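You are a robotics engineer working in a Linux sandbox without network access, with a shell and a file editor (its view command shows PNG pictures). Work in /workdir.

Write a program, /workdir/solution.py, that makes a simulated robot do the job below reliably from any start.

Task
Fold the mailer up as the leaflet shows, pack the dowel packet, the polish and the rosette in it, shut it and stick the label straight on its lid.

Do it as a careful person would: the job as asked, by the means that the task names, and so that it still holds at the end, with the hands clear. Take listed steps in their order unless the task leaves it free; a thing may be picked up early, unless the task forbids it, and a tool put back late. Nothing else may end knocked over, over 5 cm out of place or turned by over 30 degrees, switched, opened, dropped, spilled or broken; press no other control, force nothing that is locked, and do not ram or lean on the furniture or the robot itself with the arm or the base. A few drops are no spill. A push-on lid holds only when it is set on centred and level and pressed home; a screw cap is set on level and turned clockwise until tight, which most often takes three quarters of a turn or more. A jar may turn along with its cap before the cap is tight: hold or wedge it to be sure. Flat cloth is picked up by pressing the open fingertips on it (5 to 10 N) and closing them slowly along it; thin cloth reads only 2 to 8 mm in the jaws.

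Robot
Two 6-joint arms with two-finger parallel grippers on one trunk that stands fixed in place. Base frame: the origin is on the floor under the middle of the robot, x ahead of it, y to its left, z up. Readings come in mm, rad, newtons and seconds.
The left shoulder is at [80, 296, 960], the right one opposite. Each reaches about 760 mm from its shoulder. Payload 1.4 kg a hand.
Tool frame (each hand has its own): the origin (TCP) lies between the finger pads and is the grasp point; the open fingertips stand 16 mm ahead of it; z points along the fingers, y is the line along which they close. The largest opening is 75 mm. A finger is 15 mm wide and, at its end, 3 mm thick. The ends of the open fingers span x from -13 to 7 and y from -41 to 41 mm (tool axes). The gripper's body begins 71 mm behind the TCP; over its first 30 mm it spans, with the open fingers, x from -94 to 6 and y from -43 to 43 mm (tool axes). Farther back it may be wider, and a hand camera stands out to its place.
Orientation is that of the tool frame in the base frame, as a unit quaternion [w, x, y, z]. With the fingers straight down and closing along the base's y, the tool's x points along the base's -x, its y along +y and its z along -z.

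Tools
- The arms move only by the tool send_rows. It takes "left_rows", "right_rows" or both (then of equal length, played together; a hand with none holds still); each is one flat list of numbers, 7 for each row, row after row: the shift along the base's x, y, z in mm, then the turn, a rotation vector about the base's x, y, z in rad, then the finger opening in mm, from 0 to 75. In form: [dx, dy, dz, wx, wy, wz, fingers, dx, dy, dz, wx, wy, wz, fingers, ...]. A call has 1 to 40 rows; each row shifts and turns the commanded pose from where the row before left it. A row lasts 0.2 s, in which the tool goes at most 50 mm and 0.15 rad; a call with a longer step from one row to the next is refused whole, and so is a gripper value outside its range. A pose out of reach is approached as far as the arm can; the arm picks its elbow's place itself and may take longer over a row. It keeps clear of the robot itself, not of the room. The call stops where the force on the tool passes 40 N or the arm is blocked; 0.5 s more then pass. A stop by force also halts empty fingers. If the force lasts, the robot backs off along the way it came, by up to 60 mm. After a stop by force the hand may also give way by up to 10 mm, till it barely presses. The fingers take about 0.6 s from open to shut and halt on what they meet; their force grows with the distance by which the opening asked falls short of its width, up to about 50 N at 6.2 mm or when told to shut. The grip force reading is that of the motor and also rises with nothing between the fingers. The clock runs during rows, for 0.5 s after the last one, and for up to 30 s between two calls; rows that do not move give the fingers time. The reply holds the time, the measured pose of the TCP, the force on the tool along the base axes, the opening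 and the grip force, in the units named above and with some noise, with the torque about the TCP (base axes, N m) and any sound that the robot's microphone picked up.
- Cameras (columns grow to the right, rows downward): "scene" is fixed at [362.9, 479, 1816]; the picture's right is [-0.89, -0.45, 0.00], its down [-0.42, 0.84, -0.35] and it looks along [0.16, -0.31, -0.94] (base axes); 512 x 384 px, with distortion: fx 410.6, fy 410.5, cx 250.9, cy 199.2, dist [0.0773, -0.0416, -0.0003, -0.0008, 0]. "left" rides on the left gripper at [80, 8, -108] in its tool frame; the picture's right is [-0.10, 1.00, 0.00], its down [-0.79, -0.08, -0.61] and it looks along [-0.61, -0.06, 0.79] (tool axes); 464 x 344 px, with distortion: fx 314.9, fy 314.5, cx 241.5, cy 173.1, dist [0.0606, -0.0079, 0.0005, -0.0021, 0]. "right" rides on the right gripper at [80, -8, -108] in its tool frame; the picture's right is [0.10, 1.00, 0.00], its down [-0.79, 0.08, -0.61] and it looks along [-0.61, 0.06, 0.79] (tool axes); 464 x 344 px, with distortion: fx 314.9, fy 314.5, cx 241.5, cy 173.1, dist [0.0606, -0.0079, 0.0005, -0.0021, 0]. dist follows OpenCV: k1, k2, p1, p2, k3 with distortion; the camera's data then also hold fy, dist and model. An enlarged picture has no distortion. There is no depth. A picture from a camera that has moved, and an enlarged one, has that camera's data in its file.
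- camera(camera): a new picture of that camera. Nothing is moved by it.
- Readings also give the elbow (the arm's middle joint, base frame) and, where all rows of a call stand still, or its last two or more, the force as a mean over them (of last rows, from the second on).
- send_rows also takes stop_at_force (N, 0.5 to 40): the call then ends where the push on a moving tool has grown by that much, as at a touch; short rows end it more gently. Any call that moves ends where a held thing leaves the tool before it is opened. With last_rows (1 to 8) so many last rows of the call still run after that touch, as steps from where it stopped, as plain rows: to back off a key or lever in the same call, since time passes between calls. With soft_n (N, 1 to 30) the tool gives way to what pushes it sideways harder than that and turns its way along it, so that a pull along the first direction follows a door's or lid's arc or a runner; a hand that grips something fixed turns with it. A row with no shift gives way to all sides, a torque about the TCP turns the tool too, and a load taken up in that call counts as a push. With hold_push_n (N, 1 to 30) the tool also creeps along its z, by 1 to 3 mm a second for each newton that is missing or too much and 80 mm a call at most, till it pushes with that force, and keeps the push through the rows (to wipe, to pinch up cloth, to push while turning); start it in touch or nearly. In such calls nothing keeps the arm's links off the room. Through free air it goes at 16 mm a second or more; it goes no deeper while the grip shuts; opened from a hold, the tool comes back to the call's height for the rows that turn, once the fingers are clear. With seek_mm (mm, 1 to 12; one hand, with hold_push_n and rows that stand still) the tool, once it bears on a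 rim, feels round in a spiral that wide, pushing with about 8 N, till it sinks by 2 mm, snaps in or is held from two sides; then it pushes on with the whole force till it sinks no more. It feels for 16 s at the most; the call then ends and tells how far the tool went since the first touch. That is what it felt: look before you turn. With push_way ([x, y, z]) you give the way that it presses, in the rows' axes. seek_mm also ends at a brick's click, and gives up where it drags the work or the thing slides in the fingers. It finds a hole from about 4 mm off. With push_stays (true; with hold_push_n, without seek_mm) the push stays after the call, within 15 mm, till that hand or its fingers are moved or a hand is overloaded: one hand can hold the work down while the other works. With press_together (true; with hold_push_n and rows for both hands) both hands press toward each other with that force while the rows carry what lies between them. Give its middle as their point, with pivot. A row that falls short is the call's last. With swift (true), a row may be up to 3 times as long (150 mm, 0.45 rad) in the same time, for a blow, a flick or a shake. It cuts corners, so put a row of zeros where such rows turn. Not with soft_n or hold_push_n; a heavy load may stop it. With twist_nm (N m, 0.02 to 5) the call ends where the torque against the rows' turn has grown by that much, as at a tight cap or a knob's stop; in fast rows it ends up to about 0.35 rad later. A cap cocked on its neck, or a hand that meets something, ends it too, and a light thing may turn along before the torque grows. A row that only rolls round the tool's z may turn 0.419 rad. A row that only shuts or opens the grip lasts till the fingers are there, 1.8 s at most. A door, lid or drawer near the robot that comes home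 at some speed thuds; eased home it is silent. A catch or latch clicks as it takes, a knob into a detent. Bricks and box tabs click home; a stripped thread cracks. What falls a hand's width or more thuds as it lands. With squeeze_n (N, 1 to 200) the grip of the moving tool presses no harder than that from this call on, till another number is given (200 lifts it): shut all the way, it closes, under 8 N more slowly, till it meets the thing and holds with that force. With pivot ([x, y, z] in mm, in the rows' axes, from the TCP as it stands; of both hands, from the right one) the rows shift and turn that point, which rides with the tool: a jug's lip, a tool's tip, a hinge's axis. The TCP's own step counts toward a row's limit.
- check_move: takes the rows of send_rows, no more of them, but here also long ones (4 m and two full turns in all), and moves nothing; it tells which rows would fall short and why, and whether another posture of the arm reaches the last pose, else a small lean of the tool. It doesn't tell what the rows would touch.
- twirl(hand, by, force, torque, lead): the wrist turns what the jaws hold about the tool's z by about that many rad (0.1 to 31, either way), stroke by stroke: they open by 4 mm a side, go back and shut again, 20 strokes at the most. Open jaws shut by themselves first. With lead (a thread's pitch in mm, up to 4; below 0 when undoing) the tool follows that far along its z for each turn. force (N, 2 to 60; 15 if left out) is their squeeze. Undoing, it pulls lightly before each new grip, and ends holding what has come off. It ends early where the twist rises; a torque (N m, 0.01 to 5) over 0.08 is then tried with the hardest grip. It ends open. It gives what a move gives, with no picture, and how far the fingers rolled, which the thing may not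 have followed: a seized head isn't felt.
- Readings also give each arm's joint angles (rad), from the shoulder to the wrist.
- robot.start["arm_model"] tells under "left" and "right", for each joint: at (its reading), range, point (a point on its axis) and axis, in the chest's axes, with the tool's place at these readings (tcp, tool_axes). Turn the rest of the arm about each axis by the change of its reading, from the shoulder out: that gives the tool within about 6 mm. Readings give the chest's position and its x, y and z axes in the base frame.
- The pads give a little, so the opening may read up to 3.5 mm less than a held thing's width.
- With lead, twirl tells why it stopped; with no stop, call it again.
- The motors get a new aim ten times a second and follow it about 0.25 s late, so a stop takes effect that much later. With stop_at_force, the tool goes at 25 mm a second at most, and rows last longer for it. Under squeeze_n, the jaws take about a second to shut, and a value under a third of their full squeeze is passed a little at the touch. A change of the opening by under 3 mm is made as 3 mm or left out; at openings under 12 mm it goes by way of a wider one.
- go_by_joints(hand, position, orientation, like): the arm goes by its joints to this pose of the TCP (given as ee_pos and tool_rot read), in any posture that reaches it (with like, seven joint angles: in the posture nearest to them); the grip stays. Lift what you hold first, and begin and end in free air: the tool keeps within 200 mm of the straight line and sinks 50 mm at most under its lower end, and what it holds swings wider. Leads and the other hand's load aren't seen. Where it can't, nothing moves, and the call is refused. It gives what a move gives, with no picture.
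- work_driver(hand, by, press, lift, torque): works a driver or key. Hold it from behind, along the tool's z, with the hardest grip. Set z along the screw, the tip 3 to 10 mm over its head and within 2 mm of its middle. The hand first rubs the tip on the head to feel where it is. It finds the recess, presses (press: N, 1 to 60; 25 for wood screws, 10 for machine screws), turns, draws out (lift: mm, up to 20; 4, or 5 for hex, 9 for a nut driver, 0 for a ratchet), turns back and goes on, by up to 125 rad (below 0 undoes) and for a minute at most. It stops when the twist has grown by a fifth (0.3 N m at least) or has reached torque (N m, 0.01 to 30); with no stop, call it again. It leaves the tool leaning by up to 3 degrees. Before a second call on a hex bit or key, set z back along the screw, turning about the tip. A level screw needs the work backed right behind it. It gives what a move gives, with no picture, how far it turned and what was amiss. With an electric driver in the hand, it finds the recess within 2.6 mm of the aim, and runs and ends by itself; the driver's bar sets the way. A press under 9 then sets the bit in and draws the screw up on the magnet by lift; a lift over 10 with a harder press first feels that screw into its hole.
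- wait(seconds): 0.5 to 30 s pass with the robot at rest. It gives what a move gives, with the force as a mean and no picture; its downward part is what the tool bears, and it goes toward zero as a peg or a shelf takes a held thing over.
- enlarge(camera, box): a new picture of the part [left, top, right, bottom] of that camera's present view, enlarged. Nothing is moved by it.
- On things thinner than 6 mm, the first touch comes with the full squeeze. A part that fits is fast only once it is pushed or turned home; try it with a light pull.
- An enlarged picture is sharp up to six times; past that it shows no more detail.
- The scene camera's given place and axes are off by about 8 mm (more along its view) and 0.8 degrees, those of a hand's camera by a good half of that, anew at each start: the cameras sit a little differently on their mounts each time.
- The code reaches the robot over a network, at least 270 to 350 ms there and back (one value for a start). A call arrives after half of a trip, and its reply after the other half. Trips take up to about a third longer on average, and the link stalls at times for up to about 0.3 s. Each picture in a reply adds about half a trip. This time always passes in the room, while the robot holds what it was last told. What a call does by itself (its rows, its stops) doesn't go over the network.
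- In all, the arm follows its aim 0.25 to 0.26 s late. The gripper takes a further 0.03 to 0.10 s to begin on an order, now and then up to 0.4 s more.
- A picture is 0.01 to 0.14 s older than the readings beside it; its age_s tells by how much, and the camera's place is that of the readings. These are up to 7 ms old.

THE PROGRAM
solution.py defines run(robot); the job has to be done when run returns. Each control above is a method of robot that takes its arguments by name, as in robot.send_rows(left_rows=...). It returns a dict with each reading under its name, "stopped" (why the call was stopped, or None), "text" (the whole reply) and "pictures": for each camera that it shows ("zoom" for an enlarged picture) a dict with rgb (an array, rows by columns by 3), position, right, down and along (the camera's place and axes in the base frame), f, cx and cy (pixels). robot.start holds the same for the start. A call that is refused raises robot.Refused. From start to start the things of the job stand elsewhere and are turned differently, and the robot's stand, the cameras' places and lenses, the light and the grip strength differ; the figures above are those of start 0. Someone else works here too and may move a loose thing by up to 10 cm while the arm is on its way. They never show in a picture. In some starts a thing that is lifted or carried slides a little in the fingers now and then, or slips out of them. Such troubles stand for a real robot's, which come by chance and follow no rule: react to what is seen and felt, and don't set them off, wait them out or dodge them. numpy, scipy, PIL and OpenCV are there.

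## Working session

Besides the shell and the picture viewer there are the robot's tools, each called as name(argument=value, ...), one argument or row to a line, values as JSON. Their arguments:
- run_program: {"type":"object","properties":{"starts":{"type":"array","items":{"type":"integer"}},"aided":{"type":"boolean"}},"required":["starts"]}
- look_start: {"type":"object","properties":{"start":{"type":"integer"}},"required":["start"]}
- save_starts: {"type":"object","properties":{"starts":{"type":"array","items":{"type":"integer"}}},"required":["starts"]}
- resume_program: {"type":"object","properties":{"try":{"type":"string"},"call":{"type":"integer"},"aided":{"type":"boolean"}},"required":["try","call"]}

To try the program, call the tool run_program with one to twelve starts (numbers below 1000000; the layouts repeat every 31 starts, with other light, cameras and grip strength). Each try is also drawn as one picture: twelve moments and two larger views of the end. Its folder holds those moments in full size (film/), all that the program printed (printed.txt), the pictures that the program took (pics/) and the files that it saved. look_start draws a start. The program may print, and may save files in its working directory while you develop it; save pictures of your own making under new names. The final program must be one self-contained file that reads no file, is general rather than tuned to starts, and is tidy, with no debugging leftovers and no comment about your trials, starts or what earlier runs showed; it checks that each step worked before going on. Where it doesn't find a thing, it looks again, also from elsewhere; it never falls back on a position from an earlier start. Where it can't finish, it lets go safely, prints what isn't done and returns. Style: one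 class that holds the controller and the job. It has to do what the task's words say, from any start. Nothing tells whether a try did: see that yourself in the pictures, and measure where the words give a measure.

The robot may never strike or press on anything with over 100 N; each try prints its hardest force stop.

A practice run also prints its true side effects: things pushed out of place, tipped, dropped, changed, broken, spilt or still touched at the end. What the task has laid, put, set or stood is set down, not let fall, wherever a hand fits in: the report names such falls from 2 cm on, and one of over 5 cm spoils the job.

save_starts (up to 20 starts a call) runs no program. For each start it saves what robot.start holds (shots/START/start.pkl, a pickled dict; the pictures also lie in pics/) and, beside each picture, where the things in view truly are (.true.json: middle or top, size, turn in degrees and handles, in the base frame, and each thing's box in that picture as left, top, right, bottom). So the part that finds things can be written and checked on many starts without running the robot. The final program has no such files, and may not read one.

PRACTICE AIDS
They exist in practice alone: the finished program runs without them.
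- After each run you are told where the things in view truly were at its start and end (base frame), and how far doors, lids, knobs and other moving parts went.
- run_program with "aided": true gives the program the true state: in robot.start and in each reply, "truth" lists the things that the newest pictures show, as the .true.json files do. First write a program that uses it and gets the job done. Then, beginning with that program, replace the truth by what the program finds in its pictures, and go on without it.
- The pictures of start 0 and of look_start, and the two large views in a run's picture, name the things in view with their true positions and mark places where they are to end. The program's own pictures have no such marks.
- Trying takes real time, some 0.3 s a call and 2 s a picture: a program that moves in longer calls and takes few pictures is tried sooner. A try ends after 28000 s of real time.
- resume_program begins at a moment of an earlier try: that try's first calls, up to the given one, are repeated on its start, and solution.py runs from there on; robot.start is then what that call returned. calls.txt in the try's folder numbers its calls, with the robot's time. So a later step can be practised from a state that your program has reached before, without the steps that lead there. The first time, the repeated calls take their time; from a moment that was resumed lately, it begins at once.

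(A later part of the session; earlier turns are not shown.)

View /workdir/pics/a.png

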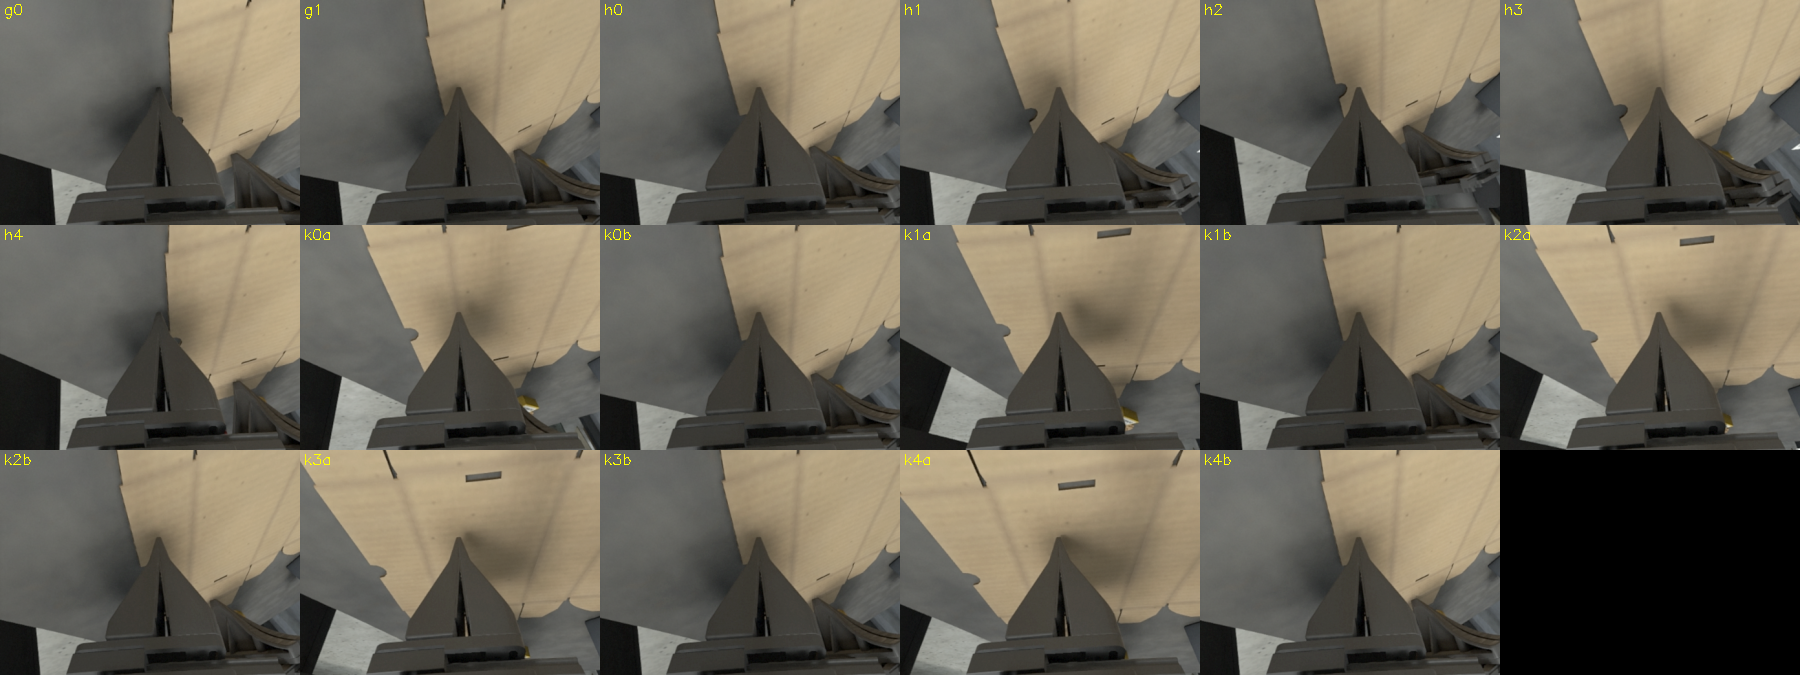

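```bash
cd /workdir; ls; ls runs; cat dev/base.py
```

```text
dev
pics
runs
shots
solution.py
start0
state
003_start2
004_start6
005_start6
006_start13
007_start20
007_start21
008_start20
009_start20
010_start20
011_start20
import numpy as np
import cv2
from scipy.ndimage import map_coordinates
from scipy.optimize import least_squares

HANDS = ("left", "right")
JOINTS = [0, 1, 3, 4, 5, 6]
TABLE = 740.0
CARD = 3.0
TIP = np.array([-1.0, 0.0, 16.0])
DOWN = np.diag([-1.0, 1.0, -1.0])
FRICTION = np.radians([0.33, 1.6, 1.0, 0.8, 0.8, 0.8])
PLAY = np.radians([0.2, 0.08, 0.05, 0.06, 0.1, 0.09])
STIFFNESS = np.array([80.0, 80.0, 80.0, 40.0, 40.0, 40.0]) * 1000
ARM_PRIOR = np.r_[0.015, 0.03, 0.03, 0.04, 0.04, 0.05, [10.0] * 3, 0.006, 0.012, 0.005, [4.5] * 3, [0.007] * 3,
                  0.002, 0.002, 0.01, [3.0] * 4]

OUTLINE = [(0, -93), (5.2, -94.4), (9.1, -98.2), (10.5, -103.8), (89.5, -103.8), (89.5, -101.8), (111, -100.4),
           (135.5, -85.8), (135.5, -58.3), (131.5, -54), (89.5, -54), (89.5, -51.6), (93, -51.6), (100, -52.6),
           (146, -52.6), (146, -48.8), (202, -45.7), (202, -9), (204.4, -8), (204.4, 8), (202, 9), (202, 45.7),
           (146, 48.8), (146, 52.4), (100, 52.4), (93, 51.6), (89.5, 51.6), (89.5, 54.7), (131.5, 54.7),
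           (135.7, 58.5), (135.7, 86), (111, 100.6), (89.5, 102.3), (89.5, 104.3), (82, 104.3), (82, 107),
           (88.5, 108.3), (96.5, 112), (104.5, 118.5), (112, 127.5), (125.4, 149.5), (125.4, 182.5), (82.5, 197.5),
           (82.5, 204), (77, 204), (77, 229.5), (75.6, 237), (70.7, 245.3), (63, 250.2), (55, 251.7), (0, 251.7)]
SLOT = [(83.6, -10.7), (83.6, 10.7), (88, 10.7), (88, -10.7), (83.6, -10.7)]


def vec(*a):
    return np.array(a, float)


def unit(v):
    return v / np.linalg.norm(v)


def exp(v):
    return cv2.Rodrigues(np.asarray(v, float))[0]


def log(R):
    w = 0.5 * vec(R[2, 1] - R[1, 2], R[0, 2] - R[2, 0], R[1, 0] - R[0, 1])
    s, c = np.linalg.norm(w), 0.5 * (np.trace(R) - 1)
    if s < 1e-4:
        return w if c > 0 else cv2.Rodrigues(R)[0].ravel()
    return w * np.arctan2(s, c) / s


def rx(deg):
    return exp([np.radians(deg), 0, 0])


def ry(deg):
    return exp([0, np.radians(deg), 0])


def rz(deg):
    return exp([0, 0, np.radians(deg)])


def cross(a, b):
    return np.stack([a[..., 1] * b[..., 2] - a[..., 2] * b[..., 1], a[..., 2] * b[..., 0] - a[..., 0] * b[..., 2],
                     a[..., 0] * b[..., 1] - a[..., 1] * b[..., 0]], -1)


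def quat_matrix(q):
    q = unit(np.array(q, float))
    s = np.linalg.norm(q[1:])
    return exp(q[1:] * 2 * np.arctan2(s, q[0]) / max(s, 1e-12))


def camera_axes(pic):
    u, _, vt = np.linalg.svd(np.array([pic["right"], pic["down"], pic["along"]], float).T)
    return u @ vt


def pixel(d, pic):
    """Pixels of points given in the camera's own axes."""
    z = np.maximum(d[..., 2], 1.0)
    x, y = d[..., 0] / z, d[..., 1] / z
    k = pic.get("dist", np.zeros(5))
    r2 = np.minimum(x * x + y * y, 2.0)
    m = 1 + k[0] * r2 + k[1] * r2 * r2
    return np.stack([pic["f"] * (x * m + 2 * k[2] * x * y + k[3] * (r2 + 2 * x * x)) + pic["cx"],
                     pic.get("fy", pic["f"]) * (y * m + k[2] * (r2 + 2 * y * y) + 2 * k[3] * x * y) + pic["cy"]], -1)


def cardness(rgb):
    f = rgb.astype(np.float32)
    return cv2.GaussianBlur(1.25 * f[..., 0] - f[..., 2], (0, 0), 0.7)


def outline_points(step=4.0):
    """Points along the flat blank's upper edges with their outward normals."""
    points, normals = [], []
    for poly in (np.array(OUTLINE, float), np.array(SLOT, float)):
        for a, b in zip(poly[:-1], poly[1:]):
            length = np.linalg.norm(b - a)
            if length < 5:
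                continue
            n, t = max(1, int((length - 3) / step)), (b - a) / length
            for u in (np.arange(n) + 0.5) / n * (length - 3) + 1.5:
                for s in (1, -1):
                    points.append([s * (a[0] + t[0] * u), a[1] + t[1] * u, CARD])
                    normals.append([s * t[1], -t[0], 0])
    return np.array(points), np.array(normals)


class Failure(Exception):
    """A step that could not be done."""


class Base:
    def __init__(self, robot):
        self.robot = robot
        self.now = robot.start
        self.scene = robot.start["pictures"]["scene"]
        self.scene_fix = np.zeros(6)
        self.chain, self.mount, self.fix, self.aim, self.lead, self.grip, self.way = {}, {}, {}, {}, {}, {}, {}
        self.apex, self.command = {}, {}
        self.sightings, self.places = [], []
        for hand in HANDS:
            model = robot.start["arm_model"][hand]
            lift = vec(*robot.start["chest position"]).round(-1)
            axes = np.array(model["axis"], float)[JOINTS]
            u, _, vt = np.linalg.svd(np.array(model["tool_axes"], float).T)
            self.chain[hand] = dict(at=np.array(model["at"])[JOINTS], range=np.array(model["range"])[JOINTS],
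                                    point=np.array(model["point"])[JOINTS] + lift,
                                    axis=axes / np.linalg.norm(axes, axis=1)[:, None],
                                    tcp=np.array(model["tcp"]) + lift, R=u @ vt)
            self.fix[hand] = np.zeros(len(ARM_PRIOR))
            self.aim[hand] = self.joints(hand)
            self.lead[hand] = np.zeros(6)
            self.way[hand] = np.zeros(6)
            self.grip[hand] = 75.0
            self.command[hand] = self.aim[hand].copy()
            p, R = self.forward(hand, self.aim[hand])[:2]
            pic = robot.start["pictures"][hand]
            self.mount[hand] = (R.T @ (pic["position"] - p), R.T @ camera_axes(pic))

    # ---- kinematics

    def forward(self, hand, q):
        """TCP pose by the motors' model, with the joints' points and axes."""
        c = self.chain[hand]
        R, t, points, axes = np.eye(3), np.zeros(3), [], []
        for point, axis, turn in zip(c["point"], c["axis"], q - c["at"]):
            points.append(R @ point + t)
            axes.append(R @ axis)
            R = R @ exp(axis * turn)
            t = points[-1] - R @ point
        return R @ c["tcp"] + t, R @ c["R"], np.array(points), np.array(axes)

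    def true_pose(self, hand, q, fix=None):
        """Fingertip pose with the calibration applied, and its Jacobian."""
        fix = self.fix[hand] if fix is None else fix
        p, R, points, axes = self.forward(hand, q + fix[:6])
        arm = p + R @ vec(-40, 0, -120) - points[1:4]
        sag = fix[18:21] * (arm[:, 0] * axes[1:4, 1] - arm[:, 1] * axes[1:4, 0]) / 100
        move = (cross(axes[1:4], p - points[1:4]) * sag[:, None]).sum(0)
        bones = np.diff(points[:5], axis=0)
        move += fix[21:25] @ (bones / np.linalg.norm(bones, axis=1)[:, None])
        tilt, middle = exp(fix[9:12]), vec(450, 150, TABLE)
        R = tilt @ exp(sag @ axes[1:4]) @ R
        tip = tilt @ (p + move - middle) + middle + fix[6:9] + R @ TIP
        return tip, R, np.vstack([cross(axes, p + R @ TIP - points).T, axes.T])

    def inverse(self, hand, tip, R, q, margin=0.05):
        """Joint angles for a true fingertip pose, and by how much they miss it (mm)."""
        weight = vec(1, 1, 1, 120, 120, 120)
        low, high = self.chain[hand]["range"].T + [[margin], [-margin]]
        low[2] += 0.2
        for _ in range(40):
            p1, R1, J = self.true_pose(hand, q)
            e = np.r_[tip - p1, log(R @ R1.T)] * weight
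            if np.linalg.norm(e) < 0.05:
                break
            J = J * weight[:, None]
            step = np.linalg.solve(J.T @ J + 10 * np.eye(6), J.T @ e)
            new = np.clip(q + step * min(1.0, 0.4 / np.abs(step).max()), low, high)
            if np.abs(new - q).max() < 1e-5:
                break
            q = new
        return q, np.linalg.norm(e)

    def joints(self, hand):
        """The motors' angles, steadied with the reading of the TCP."""
        q = np.array(self.now[hand + "_joint angles"], float)[JOINTS]
        p, _, points, axes = self.forward(hand, q)
        J = cross(axes, p - points).T
        return q + J.T @ np.linalg.solve(J @ J.T + 200 ** 2 * np.eye(3), self.now[hand + "_ee_pos"] - p)

    def links(self, hand):
        return self.joints(hand) - PLAY * self.way[hand]

    def pose(self, hand):
        return self.true_pose(hand, self.links(hand))[:2]

    def goal(self, hand):
        return self.true_pose(hand, self.aim[hand])[:2]

    def camera_pose(self, hand, q, fix=None):
        fix = self.fix[hand] if fix is None else fix
        tip, R, _ = self.true_pose(hand, q, fix)
        place, axes = self.mount[hand]
        return tip + R @ (place + fix[12:15] - TIP), R @ axes @ exp(fix[15:18])

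    # ---- motion

    def call(self, name, **args):
        reply = getattr(self.robot, name)(**args)
        if "left_ee_pos" in reply:
            self.now = reply
        return reply

    def play(self, plans, **options):
        """Send lists of (commanded joint angles, opening), one list for each hand."""
        count = max(len(plan) for plan in plans.values())
        for first in range(0, count, 40):
            args = {}
            for hand, plan in plans.items():
                rows = []
                p0, R0 = self.forward(hand, self.command[hand])[:2]
                for i in range(first, min(count, first + 40)):
                    self.command[hand], self.grip[hand] = plan[min(i, len(plan) - 1)]
                    p1, R1 = self.forward(hand, self.command[hand])[:2]
                    rows += [*(p1 - p0), *log(R1 @ R0.T), self.grip[hand]]
                    p0, R0 = p1, R1
                args[hand + "_rows"] = [float(v) for v in rows]
            reply = self.call("send_rows", **args, **options)
            if reply["stopped"]:
                for hand in plans:
                    self.command[hand] = self.joints(hand)
                    self.aim[hand] = self.links(hand)
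                    self.lead[hand] = np.zeros(6)
                return reply
        return reply

    def track(self, hand, path):
        """Commands that take the joints along (angles, opening, force), ahead of their friction."""
        plan, last = [], self.command[hand]
        for q, grip, force in path:
            change = q - self.aim[hand]
            turned = (np.abs(change) > 4e-4) & (np.sign(change) != self.way[hand])
            self.way[hand] = np.where(turned, np.sign(change), self.way[hand])
            self.lead[hand] = np.where(turned, self.way[hand] * (0.9 * FRICTION + PLAY), self.lead[hand])
            lead = self.lead[hand]
            if force is not None:
                give = self.true_pose(hand, q)[2][:3].T @ force / STIFFNESS
                lead = give + np.where(np.abs(change) > 4e-4, lead, FRICTION * np.tanh(give / 0.005))
            steps = [q + lead]
            if not plan and np.abs(steps[0] - change - last).max() > 0.01:
                steps.insert(0, steps[0] - change)
            for step in steps:
                (p0, R0), (p1, R1) = self.forward(hand, last)[:2], self.forward(hand, step)[:2]
                n = int(max(np.linalg.norm(p1 - p0) / 46, np.linalg.norm(log(R1 @ R0.T)) / 0.135)) + 1
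                plan += [(last + (step - last) * (i + 1) / n, grip) for i in range(n)]
                last = step
            self.aim[hand] = q
        return plan

    def trace(self, hand, stops, step):
        """Joint path along straight lines through stops of (tip, axes, opening, force); None keeps a value."""
        q, grip, path = self.aim[hand], self.grip[hand], []
        p0, R0 = self.goal(hand)
        for stop in stops:
            p1, R1, opening, force = (*stop, None, None, None)[:4]
            p1, R1 = p0 if p1 is None else np.asarray(p1, float), R0 if R1 is None else R1
            turn = log(R1 @ R0.T)
            n = int(max(np.linalg.norm(p1 - p0) / step, np.linalg.norm(turn) / min(0.12, step / 120))) + 1
            start, grip = grip, grip if opening is None else float(opening)
            for u in (np.arange(n) + 1) / n:
                q, miss = self.inverse(hand, p0 + (p1 - p0) * u, exp(turn * u) @ R0, q)
                if miss > 3:
                    raise Failure(f"the {hand} hand cannot reach {np.round(p1)}")
                path.append((q, start + (grip - start) * u, force))
            p0, R0 = p1, R1
        return path

    def move(self, hand, *stops, step=20.0, exact=None, rest=0, **options):
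        return self.move_both({hand: stops}, step, exact, rest, **options)

    def move_both(self, stops, step=20.0, exact=None, rest=0, **options):
        paths = {hand: self.trace(hand, way, step) for hand, way in stops.items()}
        plans = {hand: self.track(hand, path) for hand, path in paths.items()}
        reply = self.play({hand: plan + plan[-1:] * rest for hand, plan in plans.items()}, **options)
        if exact and not reply["stopped"]:
            self.settle(list(stops), exact)
        return reply

    def settle(self, hands, within, tries=3):
        """Nudge the joints that friction has left short of their aim."""
        for _ in range(tries):
            plans = {}
            for hand in hands:
                error = self.aim[hand] - self.links(hand)
                J = self.true_pose(hand, self.aim[hand])[2]
                if np.linalg.norm(J[:3] @ error) < within and np.linalg.norm(J[3:] @ error) < 0.012 * within:
                    continue
                effect = np.abs(error) * np.maximum(np.linalg.norm(J[:3], axis=0), 100)
                needed, onward = effect > within / 3, np.sign(error) == self.way[hand]
                lead = np.where(onward, self.lead[hand] + error, np.sign(error) * (0.85 * FRICTION + PLAY))
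                self.lead[hand] = np.where(needed, np.clip(lead, -2.2 * FRICTION - PLAY, 2.2 * FRICTION + PLAY),
                                           self.lead[hand])
                self.way[hand] = np.where(needed, np.sign(error), self.way[hand])
                plans[hand] = self.track(hand, [(self.aim[hand], self.grip[hand], None)])
            if not plans:
                return
            self.play(plans)

    def swing(self, hand, q, grip=None):
        """Go by the joints to these angles."""
        q0, grip = self.aim[hand], self.grip[hand] if grip is None else grip
        n = int(np.abs(q - q0).max() / 0.07) + 1
        path = [(q0 + (q - q0) * (i + 1) / n, grip, None) for i in range(n)]
        plan = self.track(hand, path)
        return self.play({hand: plan + plan[-1:]})

    def hop(self, hand, tip, R, grip=None, *_):
        q, miss = self.inverse(hand, tip, R, self.aim[hand])
        if miss > 3:
            q, miss = self.inverse(hand, tip, R, self.chain[hand]["at"])
        if miss > 3:
            raise Failure(f"the {hand} hand cannot reach {np.round(tip)}")
        return self.swing(hand, q, grip)

    def radial(self, hand, tip, tilt, roll):
        d = tip - self.chain[hand]["point"][0]
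        return rz(np.degrees(np.arctan2(d[1], d[0]))) @ ry(-tilt) @ rz(roll) @ DOWN

    # ---- pictures and calibration

    def look(self, hand):
        pic = self.call("camera", camera=hand)["pictures"][hand]
        pic["hand"], pic["q"] = hand, self.links(hand)
        pic["opening"] = self.now[hand + "_gripper_width"]
        pic["at"], pic["R"] = self.camera_pose(hand, pic["q"])
        return pic

    def scene_pose(self, fix=None):
        fix = self.scene_fix if fix is None else fix
        return self.scene["position"] + fix[:3], camera_axes(self.scene) @ exp(fix[3:])

    def zoom(self, point, width):
        """An enlarged scene picture that spans about this many mm round a point."""
        at, R = self.scene_pose()
        u, v = pixel((point - at) @ R, self.scene)
        rows, cols = self.scene["rgb"].shape[:2]
        w = np.clip(width * self.scene["f"] / np.linalg.norm(point - at), cols / 6, cols)
        h = w * rows / cols
        u, v = np.clip(u, w / 2, cols - w / 2), np.clip(v, h / 2, rows - h / 2)
        box = [int(u - w / 2), int(v - h / 2), int(u + w / 2), int(v + h / 2)]
        pic = self.call("enlarge", camera="scene", box=box)["pictures"]["zoom"]
        pic["hand"], pic["at"], pic["R"] = None, at, R
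        return pic

    def finger_mask(self, pic, grow=7):
        """Where a hand's own fingers stand in its camera's picture."""
        mask = np.zeros(pic["rgb"].shape[:2], np.uint8)
        if pic["hand"] is None:
            return mask
        fix, (place, axes) = self.fix[pic["hand"]], self.mount[pic["hand"]]
        profile = [(-8, 3, 17), (-28, 7, -11), (-53, 19, -41), (-92, 27, -58), (-92, 27, -65)]
        for s in (1, -1):
            for pair in zip(profile[:-1], profile[1:]):
                corners = [(x, s * (pic["opening"] / 2 + y), z) for back, thick, z in pair
                           for x in (6, back) for y in (0, thick)]
                uv = pixel((corners - place - fix[12:15]) @ axes @ exp(fix[15:18]), pic)
                cv2.fillConvexPoly(mask, cv2.convexHull(uv.astype(np.int32)), 1)
        mask[int(pic["cy"] + 0.37 * pic["f"]):] = 1
        grow = grow if pic["hand"] in self.apex else 15
        return cv2.dilate(mask, cv2.getStructuringElement(cv2.MORPH_ELLIPSE, (2 * grow + 1,) * 2))

    def fit_flat(self, pic, place, reaches=(30, 20, 12, 8, 5, 3, 2, 2), prior=(20, 0.08)):
        """The camera's pose relative to the flat blank, from the blank's outline."""
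        P, N = outline_points()
        M = rz(place[2])
        at = at0 = M.T @ (pic["at"] - vec(place[0], place[1], TABLE))
        R = R0 = M.T @ pic["R"]
        image, mask = cardness(pic["rgb"]), self.finger_mask(pic)
        rows, cols = image.shape
        hold = np.diag([prior[0] ** -2] * 3 + [prior[1] ** -2] * 3)
        for reach in reaches:
            d = (P - at) @ R
            uv = pixel(d, pic)
            t = pixel((P + 0.5 * cross(N, vec(0, 0, 1)) - at) @ R, pic) - uv
            n = np.c_[t[:, 1], -t[:, 0]] / (np.linalg.norm(t, axis=1)[:, None] + 1e-9)
            n *= np.sign(((pixel((P + 0.5 * N - at) @ R, pic) - uv) * n).sum(1))[:, None]
            seen = (d[:, 2] > 30) & (uv > 3).all(1) & (uv < (cols - 4, rows - 4)).all(1)
            seen[seen] = mask[uv[seen, 1].astype(int), uv[seen, 0].astype(int)] == 0
            k = np.flatnonzero(seen)
            if len(k) < 30:
                return None
            s = np.arange(-reach - 1, reach + 1.01, 0.5)
            Q = (uv[k, None] + s[:, None] * n[k, None]).T[::-1].swapaxes(1, 2)
            v = map_coordinates(image, Q, order=1, mode="nearest")
            g = (v[:, :-4] - v[:, 4:]) * (1 - map_coordinates(mask, Q, order=0, mode="nearest")[:, 2:-2])
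            s = s[2:-2]
            j = np.argmax(g * np.exp(-0.5 * (s / reach) ** 2), 1).clip(1, len(s) - 2)
            a, b, c = (g[np.arange(len(k)), j + i] for i in (-1, 0, 1))
            offset = s[j] + 0.5 * np.clip(0.5 * (a - c) / np.minimum(a - 2 * b + c, -1e-3), -1, 1)
            k, offset = k[b > 10], offset[b > 10]
            if len(k) < 30:
                return None
            target = uv[k] + offset[:, None] * n[k]
            for _ in range(5):
                d = (P[k] - at) @ R
                u0 = pixel(d, pic)
                e = ((target - u0) * n[k]).sum(1)
                moves = [-axis for axis in np.eye(3)] + [-cross(axis, d) for axis in np.eye(3)]
                J = np.stack([((pixel(d + 1e-5 * m, pic) - u0) * n[k]).sum(1) / 1e-5 for m in moves], 1)
                w = 0.25 / (1 + (e / max(0.4, reach / 5)) ** 2) / max(0.5, reach / 3) ** 2
                H = J.T @ (J * w[:, None])
                x = np.linalg.solve(H + hold, J.T @ (w * e) - hold @ np.r_[R.T @ (at - at0), log(R0.T @ R)])
                at, R = at + R @ x[:3], R @ exp(x[3:])
        spread = np.linalg.inv(H + np.diag([1e-3] * 3 + [10.0] * 3))
        return dict(at=at, R=R, spread=spread, hits=int((np.abs(e) < 1).sum()), seen=int(seen.sum()))

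    def sight(self, pic, **options):
        """Add a picture of the flat blank to the calibration's data."""
        fit = self.fit_flat(pic, self.places[-1], **options)
        if fit is None or fit["hits"] < max(50, (0.7 if pic["hand"] else 0.4) * fit["seen"]):
            return False
        slack = [0.5 ** 2] * 3 + [0.002 ** 2] * 3 if pic["hand"] else [0.1 ** 2] * 3 + [1e-4 ** 2] * 3
        weight = np.linalg.cholesky(np.linalg.inv(fit["spread"] + np.diag(slack))).T
        self.sightings.append(dict(hand=pic["hand"], q=pic.get("q"), at=fit["at"], R=fit["R"], weight=weight,
                                   place=len(self.places) - 1))
        return True

    def find_apexes(self, hand, pics):
        """The two fingertips' pixels, from pictures in which card lies behind them."""
        image = np.sort([cardness(pic["rgb"]) for pic in pics], 0)[-1]
        place, axes = self.mount[hand]
        found = []
        for s in (1, -1):
            point = vec(4, s * (pics[0]["opening"] / 2 + 1.3), 16)
            u, v = pixel((point - place) @ axes, pics[0]).astype(int)
            patch = cv2.resize(image[v - 30:v + 40, u - 30:u + 30], None, fx=4, fy=4, interpolation=cv2.INTER_CUBIC)
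            low, high = np.percentile(patch, [3, 60])
            count, labels, stats, _ = cv2.connectedComponentsWithStats((patch < (low + high) / 2).astype(np.uint8))
            if count < 2:
                return
            ys, xs = np.nonzero(labels == 1 + np.argmax(stats[1:, cv2.CC_STAT_AREA]))
            top = ys < ys.min() + 10
            if ys.min() == 0 or np.ptp(xs[top]) > 50:
                return
            found.append((point, vec(u - 30 + (xs[top].mean() + 0.5) / 4 - 0.5, v - 30 + ys.min() / 4 - 0.5)))
        self.apex[hand] = (found, {k: v for k, v in pics[0].items() if k != "rgb"})

    def calibrate(self):
        """Fit both arms' errors, the cameras' mounts and the blank's places to all sightings."""
        n = len(ARM_PRIOR)
        scale = np.r_[ARM_PRIOR, ARM_PRIOR, [9.0] * 3, [0.012] * 3, [100.0, 100.0, 30.0] * len(self.places)]
        centre = np.r_[np.zeros(2 * n + 6), np.ravel(self.places)]
        centre[[10, n + 10]] = -0.022
        centre[21:25] = centre[n + 21:n + 25] = [-5, 0, -2, -3]

        def misfit(y):
            x = centre + y * scale
            fixes, places = {"left": x[:n], "right": x[n:2 * n]}, x[2 * n + 6:].reshape(-1, 3)
            out = [y]
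            for s in self.sightings:
                if s["hand"]:
                    at, R = self.camera_pose(s["hand"], s["q"], fixes[s["hand"]])
                else:
                    at, R = self.scene_pose(x[2 * n:2 * n + 6])
                px, py, yaw = places[s["place"]]
                M = rz(yaw)
                e = s["weight"] @ np.r_[s["R"].T @ (M.T @ (at - vec(px, py, TABLE)) - s["at"]), log(s["R"].T @ M.T @ R)]
                out.append(e / (1 + e @ e / 30) ** 0.25)
            for hand, (found, pic) in self.apex.items():
                place, axes = self.mount[hand]
                for point, uv in found:
                    d = (point - place - fixes[hand][12:15]) @ axes @ exp(fixes[hand][15:18])
                    out.append((pixel(d, pic) - uv) / 0.4)
            return np.concatenate(out)

        start = np.r_[self.fix["left"], self.fix["right"], self.scene_fix, np.ravel(self.places)]
        fit = least_squares(misfit, (start - centre) / scale, diff_step=None, max_nfev=8, xtol=1e-3, ftol=1e-3)
        x = centre + fit.x * scale
        self.fix, self.scene_fix = {"left": x[:n], "right": x[n:2 * n]}, x[2 * n:2 * n + 6]
        self.places = list(x[2 * n + 6:].reshape(-1, 3))
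        return fit.cost

    def survey(self, hand, count):
        """Photograph the flat blank from varied postures of this hand."""
        rng = np.random.default_rng(len(self.sightings))
        x, y, yaw = self.places[-1]
        M, origin, views = rz(yaw), vec(x, y, TABLE), []
        P = outline_points(8)[0] @ M.T + origin
        lens = self.robot_lens(hand)
        for _ in range(4000):
            a = rng.uniform(0, 360)
            R = rz(a) @ ry(rng.uniform(0, 45)) @ rz(rng.uniform(-150, 150) - a) @ DOWN
            tip = origin + M @ vec(rng.uniform(-170, 170), rng.uniform(-90, 130), rng.uniform(110, 170))
            at, axes = tip + R @ (self.mount[hand][0] - TIP), R @ self.mount[hand][1]
            if min(at[2], (tip + R @ vec(-94, 0, -80))[2]) < TABLE + 140 or axes[2, 2] > -0.6:
                continue
            uv = pixel((P - at) @ axes, lens)
            if ((uv > 0).all(1) & (uv < (2 * lens["cx"], 1.1 * lens["cy"])).all(1)).sum() < 45:
                continue
            q, miss = self.inverse(hand, tip, R, self.aim[hand], margin=0.15)
            if miss < 1 and q[2] > 0.45:
                views.append(q)
            if len(views) == 5 * count:
                break
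        chosen = views[:1]
        while len(chosen) < min(count, len(views)):
            chosen.append(max(views, key=lambda q: min(np.linalg.norm((q - c) * [2, 2, 1, 1, 1, 0.6]) for c in chosen)))
        pics = []
        for q in sorted(chosen, key=lambda q: q[5]):
            q0 = self.aim[hand]
            lowest = min(self.true_pose(hand, q0 + (q - q0) * u)[0][2] for u in np.linspace(0, 1, 8))
            if lowest < TABLE + 100:
                self.swing(hand, (q0 + q) / 2 - [0, 0.3, 0, 0, 0, 0], 75)
            self.swing(hand, q, 75)
            pics.append(self.look(hand))
            if self.sight(pics[-1]) and len(pics) == 2:
                self.calibrate()
        self.find_apexes(hand, pics)
        return self.calibrate()

    def robot_lens(self, hand):
        return self.robot.start["pictures"][hand]
```

```bash
cd /workdir; cat dev/dev.py; echo ------; cat solution.py; echo -----; cat dev/mont.py
```

```text
import pickle,json,sys,os,time,traceback
from base import *
def fmt(x):
    if isinstance(x,(np.ndarray,float,np.floating)): return np.round(x,1).tolist()
    return x
def truepose(T):
    loc={'mailer':(0,0),'mailer back wall':(0,78.2),'mailer front wall':(0,-77.8),'mailer lid':(0,154.4)}
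    for s,n in((1,'right'),(-1,'left')):
        for k,v in{'back ear':(112,76.7),'front ear':(112.2,-76.6),'inner wall':(178.8,0),'outer wall':(120,0),'wall top':(149.8,0),'lid wing':(101,155.4)}.items():loc[f'mailer {n} {k}']=(s*v[0],v[1])
    T=[t for t in T if t['name'] in loc and t['centre'][2]<743]
    a=np.array([complex(*loc[t['name']]) for t in T]);b=np.array([complex(*t['centre'][:2]) for t in T])
    z=((b-b.mean())*np.conj(a-a.mean())).sum();z/=abs(z);o=b.mean()-z*a.mean();return vec(o.real,o.imag,np.degrees(np.angle(z)))
class Dev:
    """mix-in: logging, marks, resume"""
    def __init__(s,robot,resume=None):
        f=open('log.txt','w')
        if resume:
            import glob
            s.__dict__.update(pickle.load(open(glob.glob(f'/workdir/runs/{resume[0]}*/st_{resume[1]}.pkl')[0],'rb')));s.robot=robot
        else:
            s.n=0;s.truth={};s.t0=robot.start;super().__init__(robot);s.upd(robot.start)
        s.f=f
    def robot_lens(s,h): return s.t0['pictures'][h]
    def upd(s,r):
        if r.get('truth'): s.fresh=[t['name'] for t in r['truth']]
        for t in r.get('truth') or []: s.truth[t['name']]=t
    def say(s,*a): print(f'[{s.n}]',*map(fmt,a),file=s.f,flush=True)
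    def mark(s,name=''):
        pickle.dump({k:v for k,v in s.__dict__.items() if k not in('robot','f')},open(f'st_{s.n}.pkl','wb'));s.say('MARK',name)
    def call(s,name,**k):
        r=super().call(name,**k);s.n+=1;s.upd(r)
        if r.get('stopped'): s.say('STOPPED',r['stopped'])
        for l in r['text'].split('\n'):
            if name=='send_rows' and not l.startswith(('time','left','right','chest')): s.say('TEXT',l[:200])
        if name=='send_rows':
            with open('data.pkl','ab') as f: pickle.dump(dict(n=s.n,cmd=dict(s.command),aim=dict(s.aim),q={h:s.joints(h) for h in HANDS},r={a:v for a,v in r.items() if a.startswith(('left_','right_','time','stopped'))}),f)
        return r
    def save(s,pic,name):
        cv2.imwrite(name+'.png',pic['rgb'][:,:,::-1]);pickle.dump(dict(pic,truth={n:s.truth[n] for n in getattr(s,'fresh',[])},poses={h:(*s.pose(h),s.now[h+'_gripper_width'],s.links(h)) for h in HANDS}),open(name+'.pic','wb'))
    def angles(s):
        return ' '.join(''.join(w[0] for w in t['name'].split()[1:])+'='+str(int(t['now'])) for t in s.truth.values() if 'now' in t and t['now'] and t['name'] in s.fresh)
    def st(s,h,tag=''):
        p,R=s.pose(h);g,G=s.goal(h);x,y,a=s.places[-1];M=rz(a)
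        s.say(tag,h[0],'tipM',M.T@(p-vec(x,y,TABLE)),'err',M.T@(p-g),'rerr',np.degrees(np.linalg.norm(log(R@G.T))),'F',M.T@s.now[h+'_wrist_force'],'g',s.now[h+'_gripper_width'])
    def W(s,p,R=None,g=None,F=None):
        x,y,a=s.places[-1];M=rz(a)
        return (None if p is None else vec(x,y,TABLE)+M@vec(*p),None if R is None else M@R,g,None if F is None else M@vec(*F))
    def snap(s,name,p=(0,0,20),w=330):
        s.save(s.zoom(s.W(p)[0],w),name);s.say(name,s.angles())
    def hsnap(s,h,name):
        s.save(s.look(h),name);s.say(name,s.angles())
------
import sys; sys.path.insert(0,'/workdir/dev')
from dev import *
class J(Dev,Base): pass
def run(robot):
    b=J(robot,('009',44))
    D=rz(90)@DOWN
    p=b.W((135,0,3))[0];R=b.radial('right',p,25,0)
    b.hop('right',p+[0,0,100],R,0);b.move('right',(p+[0,0,10],));b.move('right',(p,),step=5);b.move('right',(p,None,None,vec(0,0,-10)),rest=1);b.st('right')
    D2=rz(-90)@D;x=-45
    def arc(a,r,t,dz=0): return b.W((x,-51.6-r*np.cos(np.radians(a)),1.5+dz+r*np.sin(np.radians(a))),rx(t)@ry(-15)@D2)
    b.hop('left',*b.W((x,-109,80),rx(25)@ry(-15)@D2,0));b.move('left',b.W((x,-109,10)));b.move('left',b.W((x,-109,3)),step=4,exact=1.2);b.st('left');b.mark('pre')
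    b.move('left',b.W((x,-109,-2)),step=3);b.st('left')
    b.move('left',b.W((x,-92,-2)),step=3);b.st('left');b.hsnap('left','g0')
    b.move('left',arc(10,40,25),step=3);b.st('left');b.hsnap('left','g1')
    b.move('left',arc(20,42,25),step=3);b.st('left');b.hsnap('left','h0')
    b.move('left',arc(30,42,25),arc(45,42,25),step=4);b.st('left');b.hsnap('left','h1')
    b.move('left',arc(45,70,25),step=4);b.st('left');b.hsnap('left','h2')
    b.move('left',arc(5,70,25),arc(5,45,25),arc(30,40,25),arc(60,40,25),step=5);b.st('left');b.hsnap('left','h3')
    b.move('left',arc(10,60,15),step=5);b.st('left');b.hsnap('left','h4')
    for i,(a,t) in enumerate([(90,10),(110,0),(130,0),(150,0),(166,0)]):
        way=[arc(u,40,25+(t-25)*max(0,(u-60)/(a-60))) for u in np.linspace(30,a,8)]
        b.move('left',*way,step=6);b.st('left');b.hsnap('left',f'k{i}a')
        b.move('left',*way[::-1],step=8);b.hsnap('left',f'k{i}b')
    b.call('wait',seconds=20);b.hsnap('left','l')
-----
import sys,cv2,numpy as np,glob,os
# mont.py run pattern cols width
d=sorted(glob.glob('/workdir/runs/*'))[-1] if sys.argv[1]=='-' else glob.glob(f'/workdir/runs/{sys.argv[1]}*')[0]
fs=[f for p in sys.argv[2].split(',') for f in sorted(glob.glob(d+'/'+p+'.png'))];n=int(sys.argv[3]);w=int(sys.argv[4])
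ims=[]
for f in fs:
    i=cv2.resize(cv2.imread(f),(w,w*3//4),interpolation=cv2.INTER_AREA if w<464 else cv2.INTER_CUBIC)
    i=(255*(i/255.)**.75).astype(np.uint8)
    cv2.putText(i,os.path.basename(f)[:-4],(3,14),0,.5,(0,255,255),1);ims.append(i)
while len(ims)%n: ims.append(ims[0]*0)
cv2.imwrite('/workdir/pics/a.png',np.vstack([np.hstack(ims[i:i+n]) for i in range(0,len(ims),n)]))
print(d,len(fs))
```

```bash
cd /workdir; cat runs/011_start20/log.txt | cut -c1-220; ls pics start0 start0/pics state; cat runs/009_start20/log.txt | cut -c1-200 | tail -40; nproc; free -g
```

```text
[48]  r tipM [137.0, -5.5, -0.5] err [2.0, -5.5, -3.5] rerr 1.1 F [-0.0, -2.4, 14.4] g 0.0
[54]  l tipM [-44.4, -114.1, 1.2] err [0.6, -5.1, -1.8] rerr 1.0 F [1.3, -10.5, 16.0] g 0.0
[54] MARK pre
[55]  l tipM [-44.8, -113.8, 1.1] err [0.2, -4.8, 3.1] rerr 0.9 F [-0.0, -11.7, 23.9] g 0.0
[56]  l tipM [-44.6, -113.8, -0.2] err [0.4, -21.8, 1.8] rerr 4.4 F [0.7, -18.0, 33.4] g 0.0
[57] g0 rwt=0
[58]  l tipM [-44.5, -93.7, 10.2] err [0.4, -2.6, 1.8] rerr 1.0 F [-0.2, -0.7, -0.7] g 0.0
[59] g1 rwt=0
[60]  l tipM [-44.5, -89.2, 17.3] err [0.5, 1.9, 1.4] rerr 0.8 F [1.5, 0.1, -1.3] g 0.0
[61] h0 rwt=0
[62]  l tipM [-44.4, -79.4, 31.4] err [0.6, 1.9, 0.2] rerr 0.8 F [0.4, -0.6, -0.8] g 0.0
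[63] h1 rwt=0
[64]  l tipM [-41.0, -99.6, 51.6] err [4.0, 1.5, 0.6] rerr 0.9 F [-0.3, 1.5, -1.2] g 0.0
[65] h2 rwt=0
[66]  l tipM [-40.4, -71.6, 37.2] err [4.6, 0.0, 1.1] rerr 1.2 F [0.9, -0.1, -1.0] g 0.0
[67] h3 rwt=0
[68]  l tipM [-44.8, -113.3, 8.9] err [0.2, -2.6, -3.1] rerr 0.6 F [0.3, -1.1, 0.8] g 0.0
[69] h4 rwt=0
[70]  l tipM [-44.4, -50.8, 39.0] err [0.6, 0.8, -2.5] rerr 0.4 F [-0.5, -1.4, -0.4] g 0.0
[71] k0a rwt=0
[73] k0b rwt=0
[74]  l tipM [-44.6, -36.0, 36.1] err [0.4, 1.9, -3.0] rerr 0.6 F [0.1, -0.7, 0.4] g 0.0
[75] k1a rwt=0
[77] k1b rwt=0
[78]  l tipM [-44.6, -24.5, 29.8] err [0.4, 1.4, -2.4] rerr 0.7 F [0.2, -1.7, 0.6] g 0.0
[79] k2a rwt=0
[81] k2b rwt=0
[82]  l tipM [-44.0, -15.6, 18.2] err [1.0, 1.3, -3.4] rerr 0.7 F [0.0, -2.0, 0.7] g 0.0
[83] k3a rwt=0
[85] k3b rwt=0
[86]  l tipM [-44.2, -15.7, 8.4] err [0.8, -2.9, -2.8] rerr 0.4 F [-0.3, -3.6, 0.4] g 0.0
[87] k4a rwt=0
[89] k4b rwt=0
[91] l rwt=0
pics:
a.png
b.png
blank_raw.png
leaf.png
m0.png
m1.png

start0:
pics

start0/pics:
000_left.json
000_left.png
000_right.json
000_right.png
000_scene.json
000_scene.png

state:
[0] [452.5, 93.5, -107.6]
[2] True
[22] left 37.2 11 33.6 [457.0, 93.3, -108.2] [0.3, 1.2, -0.4, -2.1, -0.1, -5.8] [6.4, -2.6, 8.9] [-0.0, -1.1, -0.0] [-1.3, -3.1, -2.3] [-0.0, 0.6, 0.4, 0.1, -0.0, -0.0] [-4.5, -3.0, -1.6, -6.7] True
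[43] right 167.9 21 36.6 [446.9, 89.5, -108.3] [-0.9, 2.4, -1.9, 5.6, -0.7, -3.5] [19.5, 4.9, 4.9] [-0.0, -1.3, -0.0] [5.7, 3.5, -5.8] [0.1, -0.3, -0.2, 0.1, -0.1, -0.1] [-5.8, -3.5, -4.7, -6.6] True
[44] MARK cal
[48]  r tipM [42.1, -24.0, -1.6] err [2.1, -4.0, -4.6] rerr 0.9 F [-0.4, -1.8, 16.3] g 0.0
[54]  l tipM [-208.0, -26.0, 1.2] err [-0.0, -1.0, -1.8] rerr 0.4 F [-1.4, 2.3, -0.4] g 0.0
[54] MARK pre
[55]  l tipM [-208.6, -25.8, 1.2] err [-0.6, -0.9, 1.1] rerr 0.2 F [-0.6, -0.2, 3.0] g 0.0
[56] h0 
[57]  l tipM [-204.7, -25.5, 0.7] err [-8.7, -0.5, 0.7] rerr 0.7 F [-4.4, 3.0, 1.4] g 0.0
[58] h1 
[59]  l tipM [-202.0, -26.6, 2.0] err [-8.0, -1.6, -6.0] rerr 0.6 F [-3.1, 3.5, 0.1] g 0.0
[60] h2 low=0
[61]  l tipM [-201.3, -26.5, 12.1] err [-13.3, -1.5, -5.9] rerr 1.1 F [-4.8, 2.0, 0.0] g 0.0
[62] h3 low=3 liw=1 lwt=2
[63]  l tipM [-198.5, -26.4, 19.5] err [-28.5, -1.4, -5.5] rerr 3.6 F [-7.0, 2.4, 0.0] g 0.0
[64] h4 low=3 liw=6 lwt=6
[65] s4 low=3 liw=6 lwt=6
2
               total        used        free      shared  buff/cache   available
Mem:               3           0           3           0           0           3
Swap:              0           0           0
```

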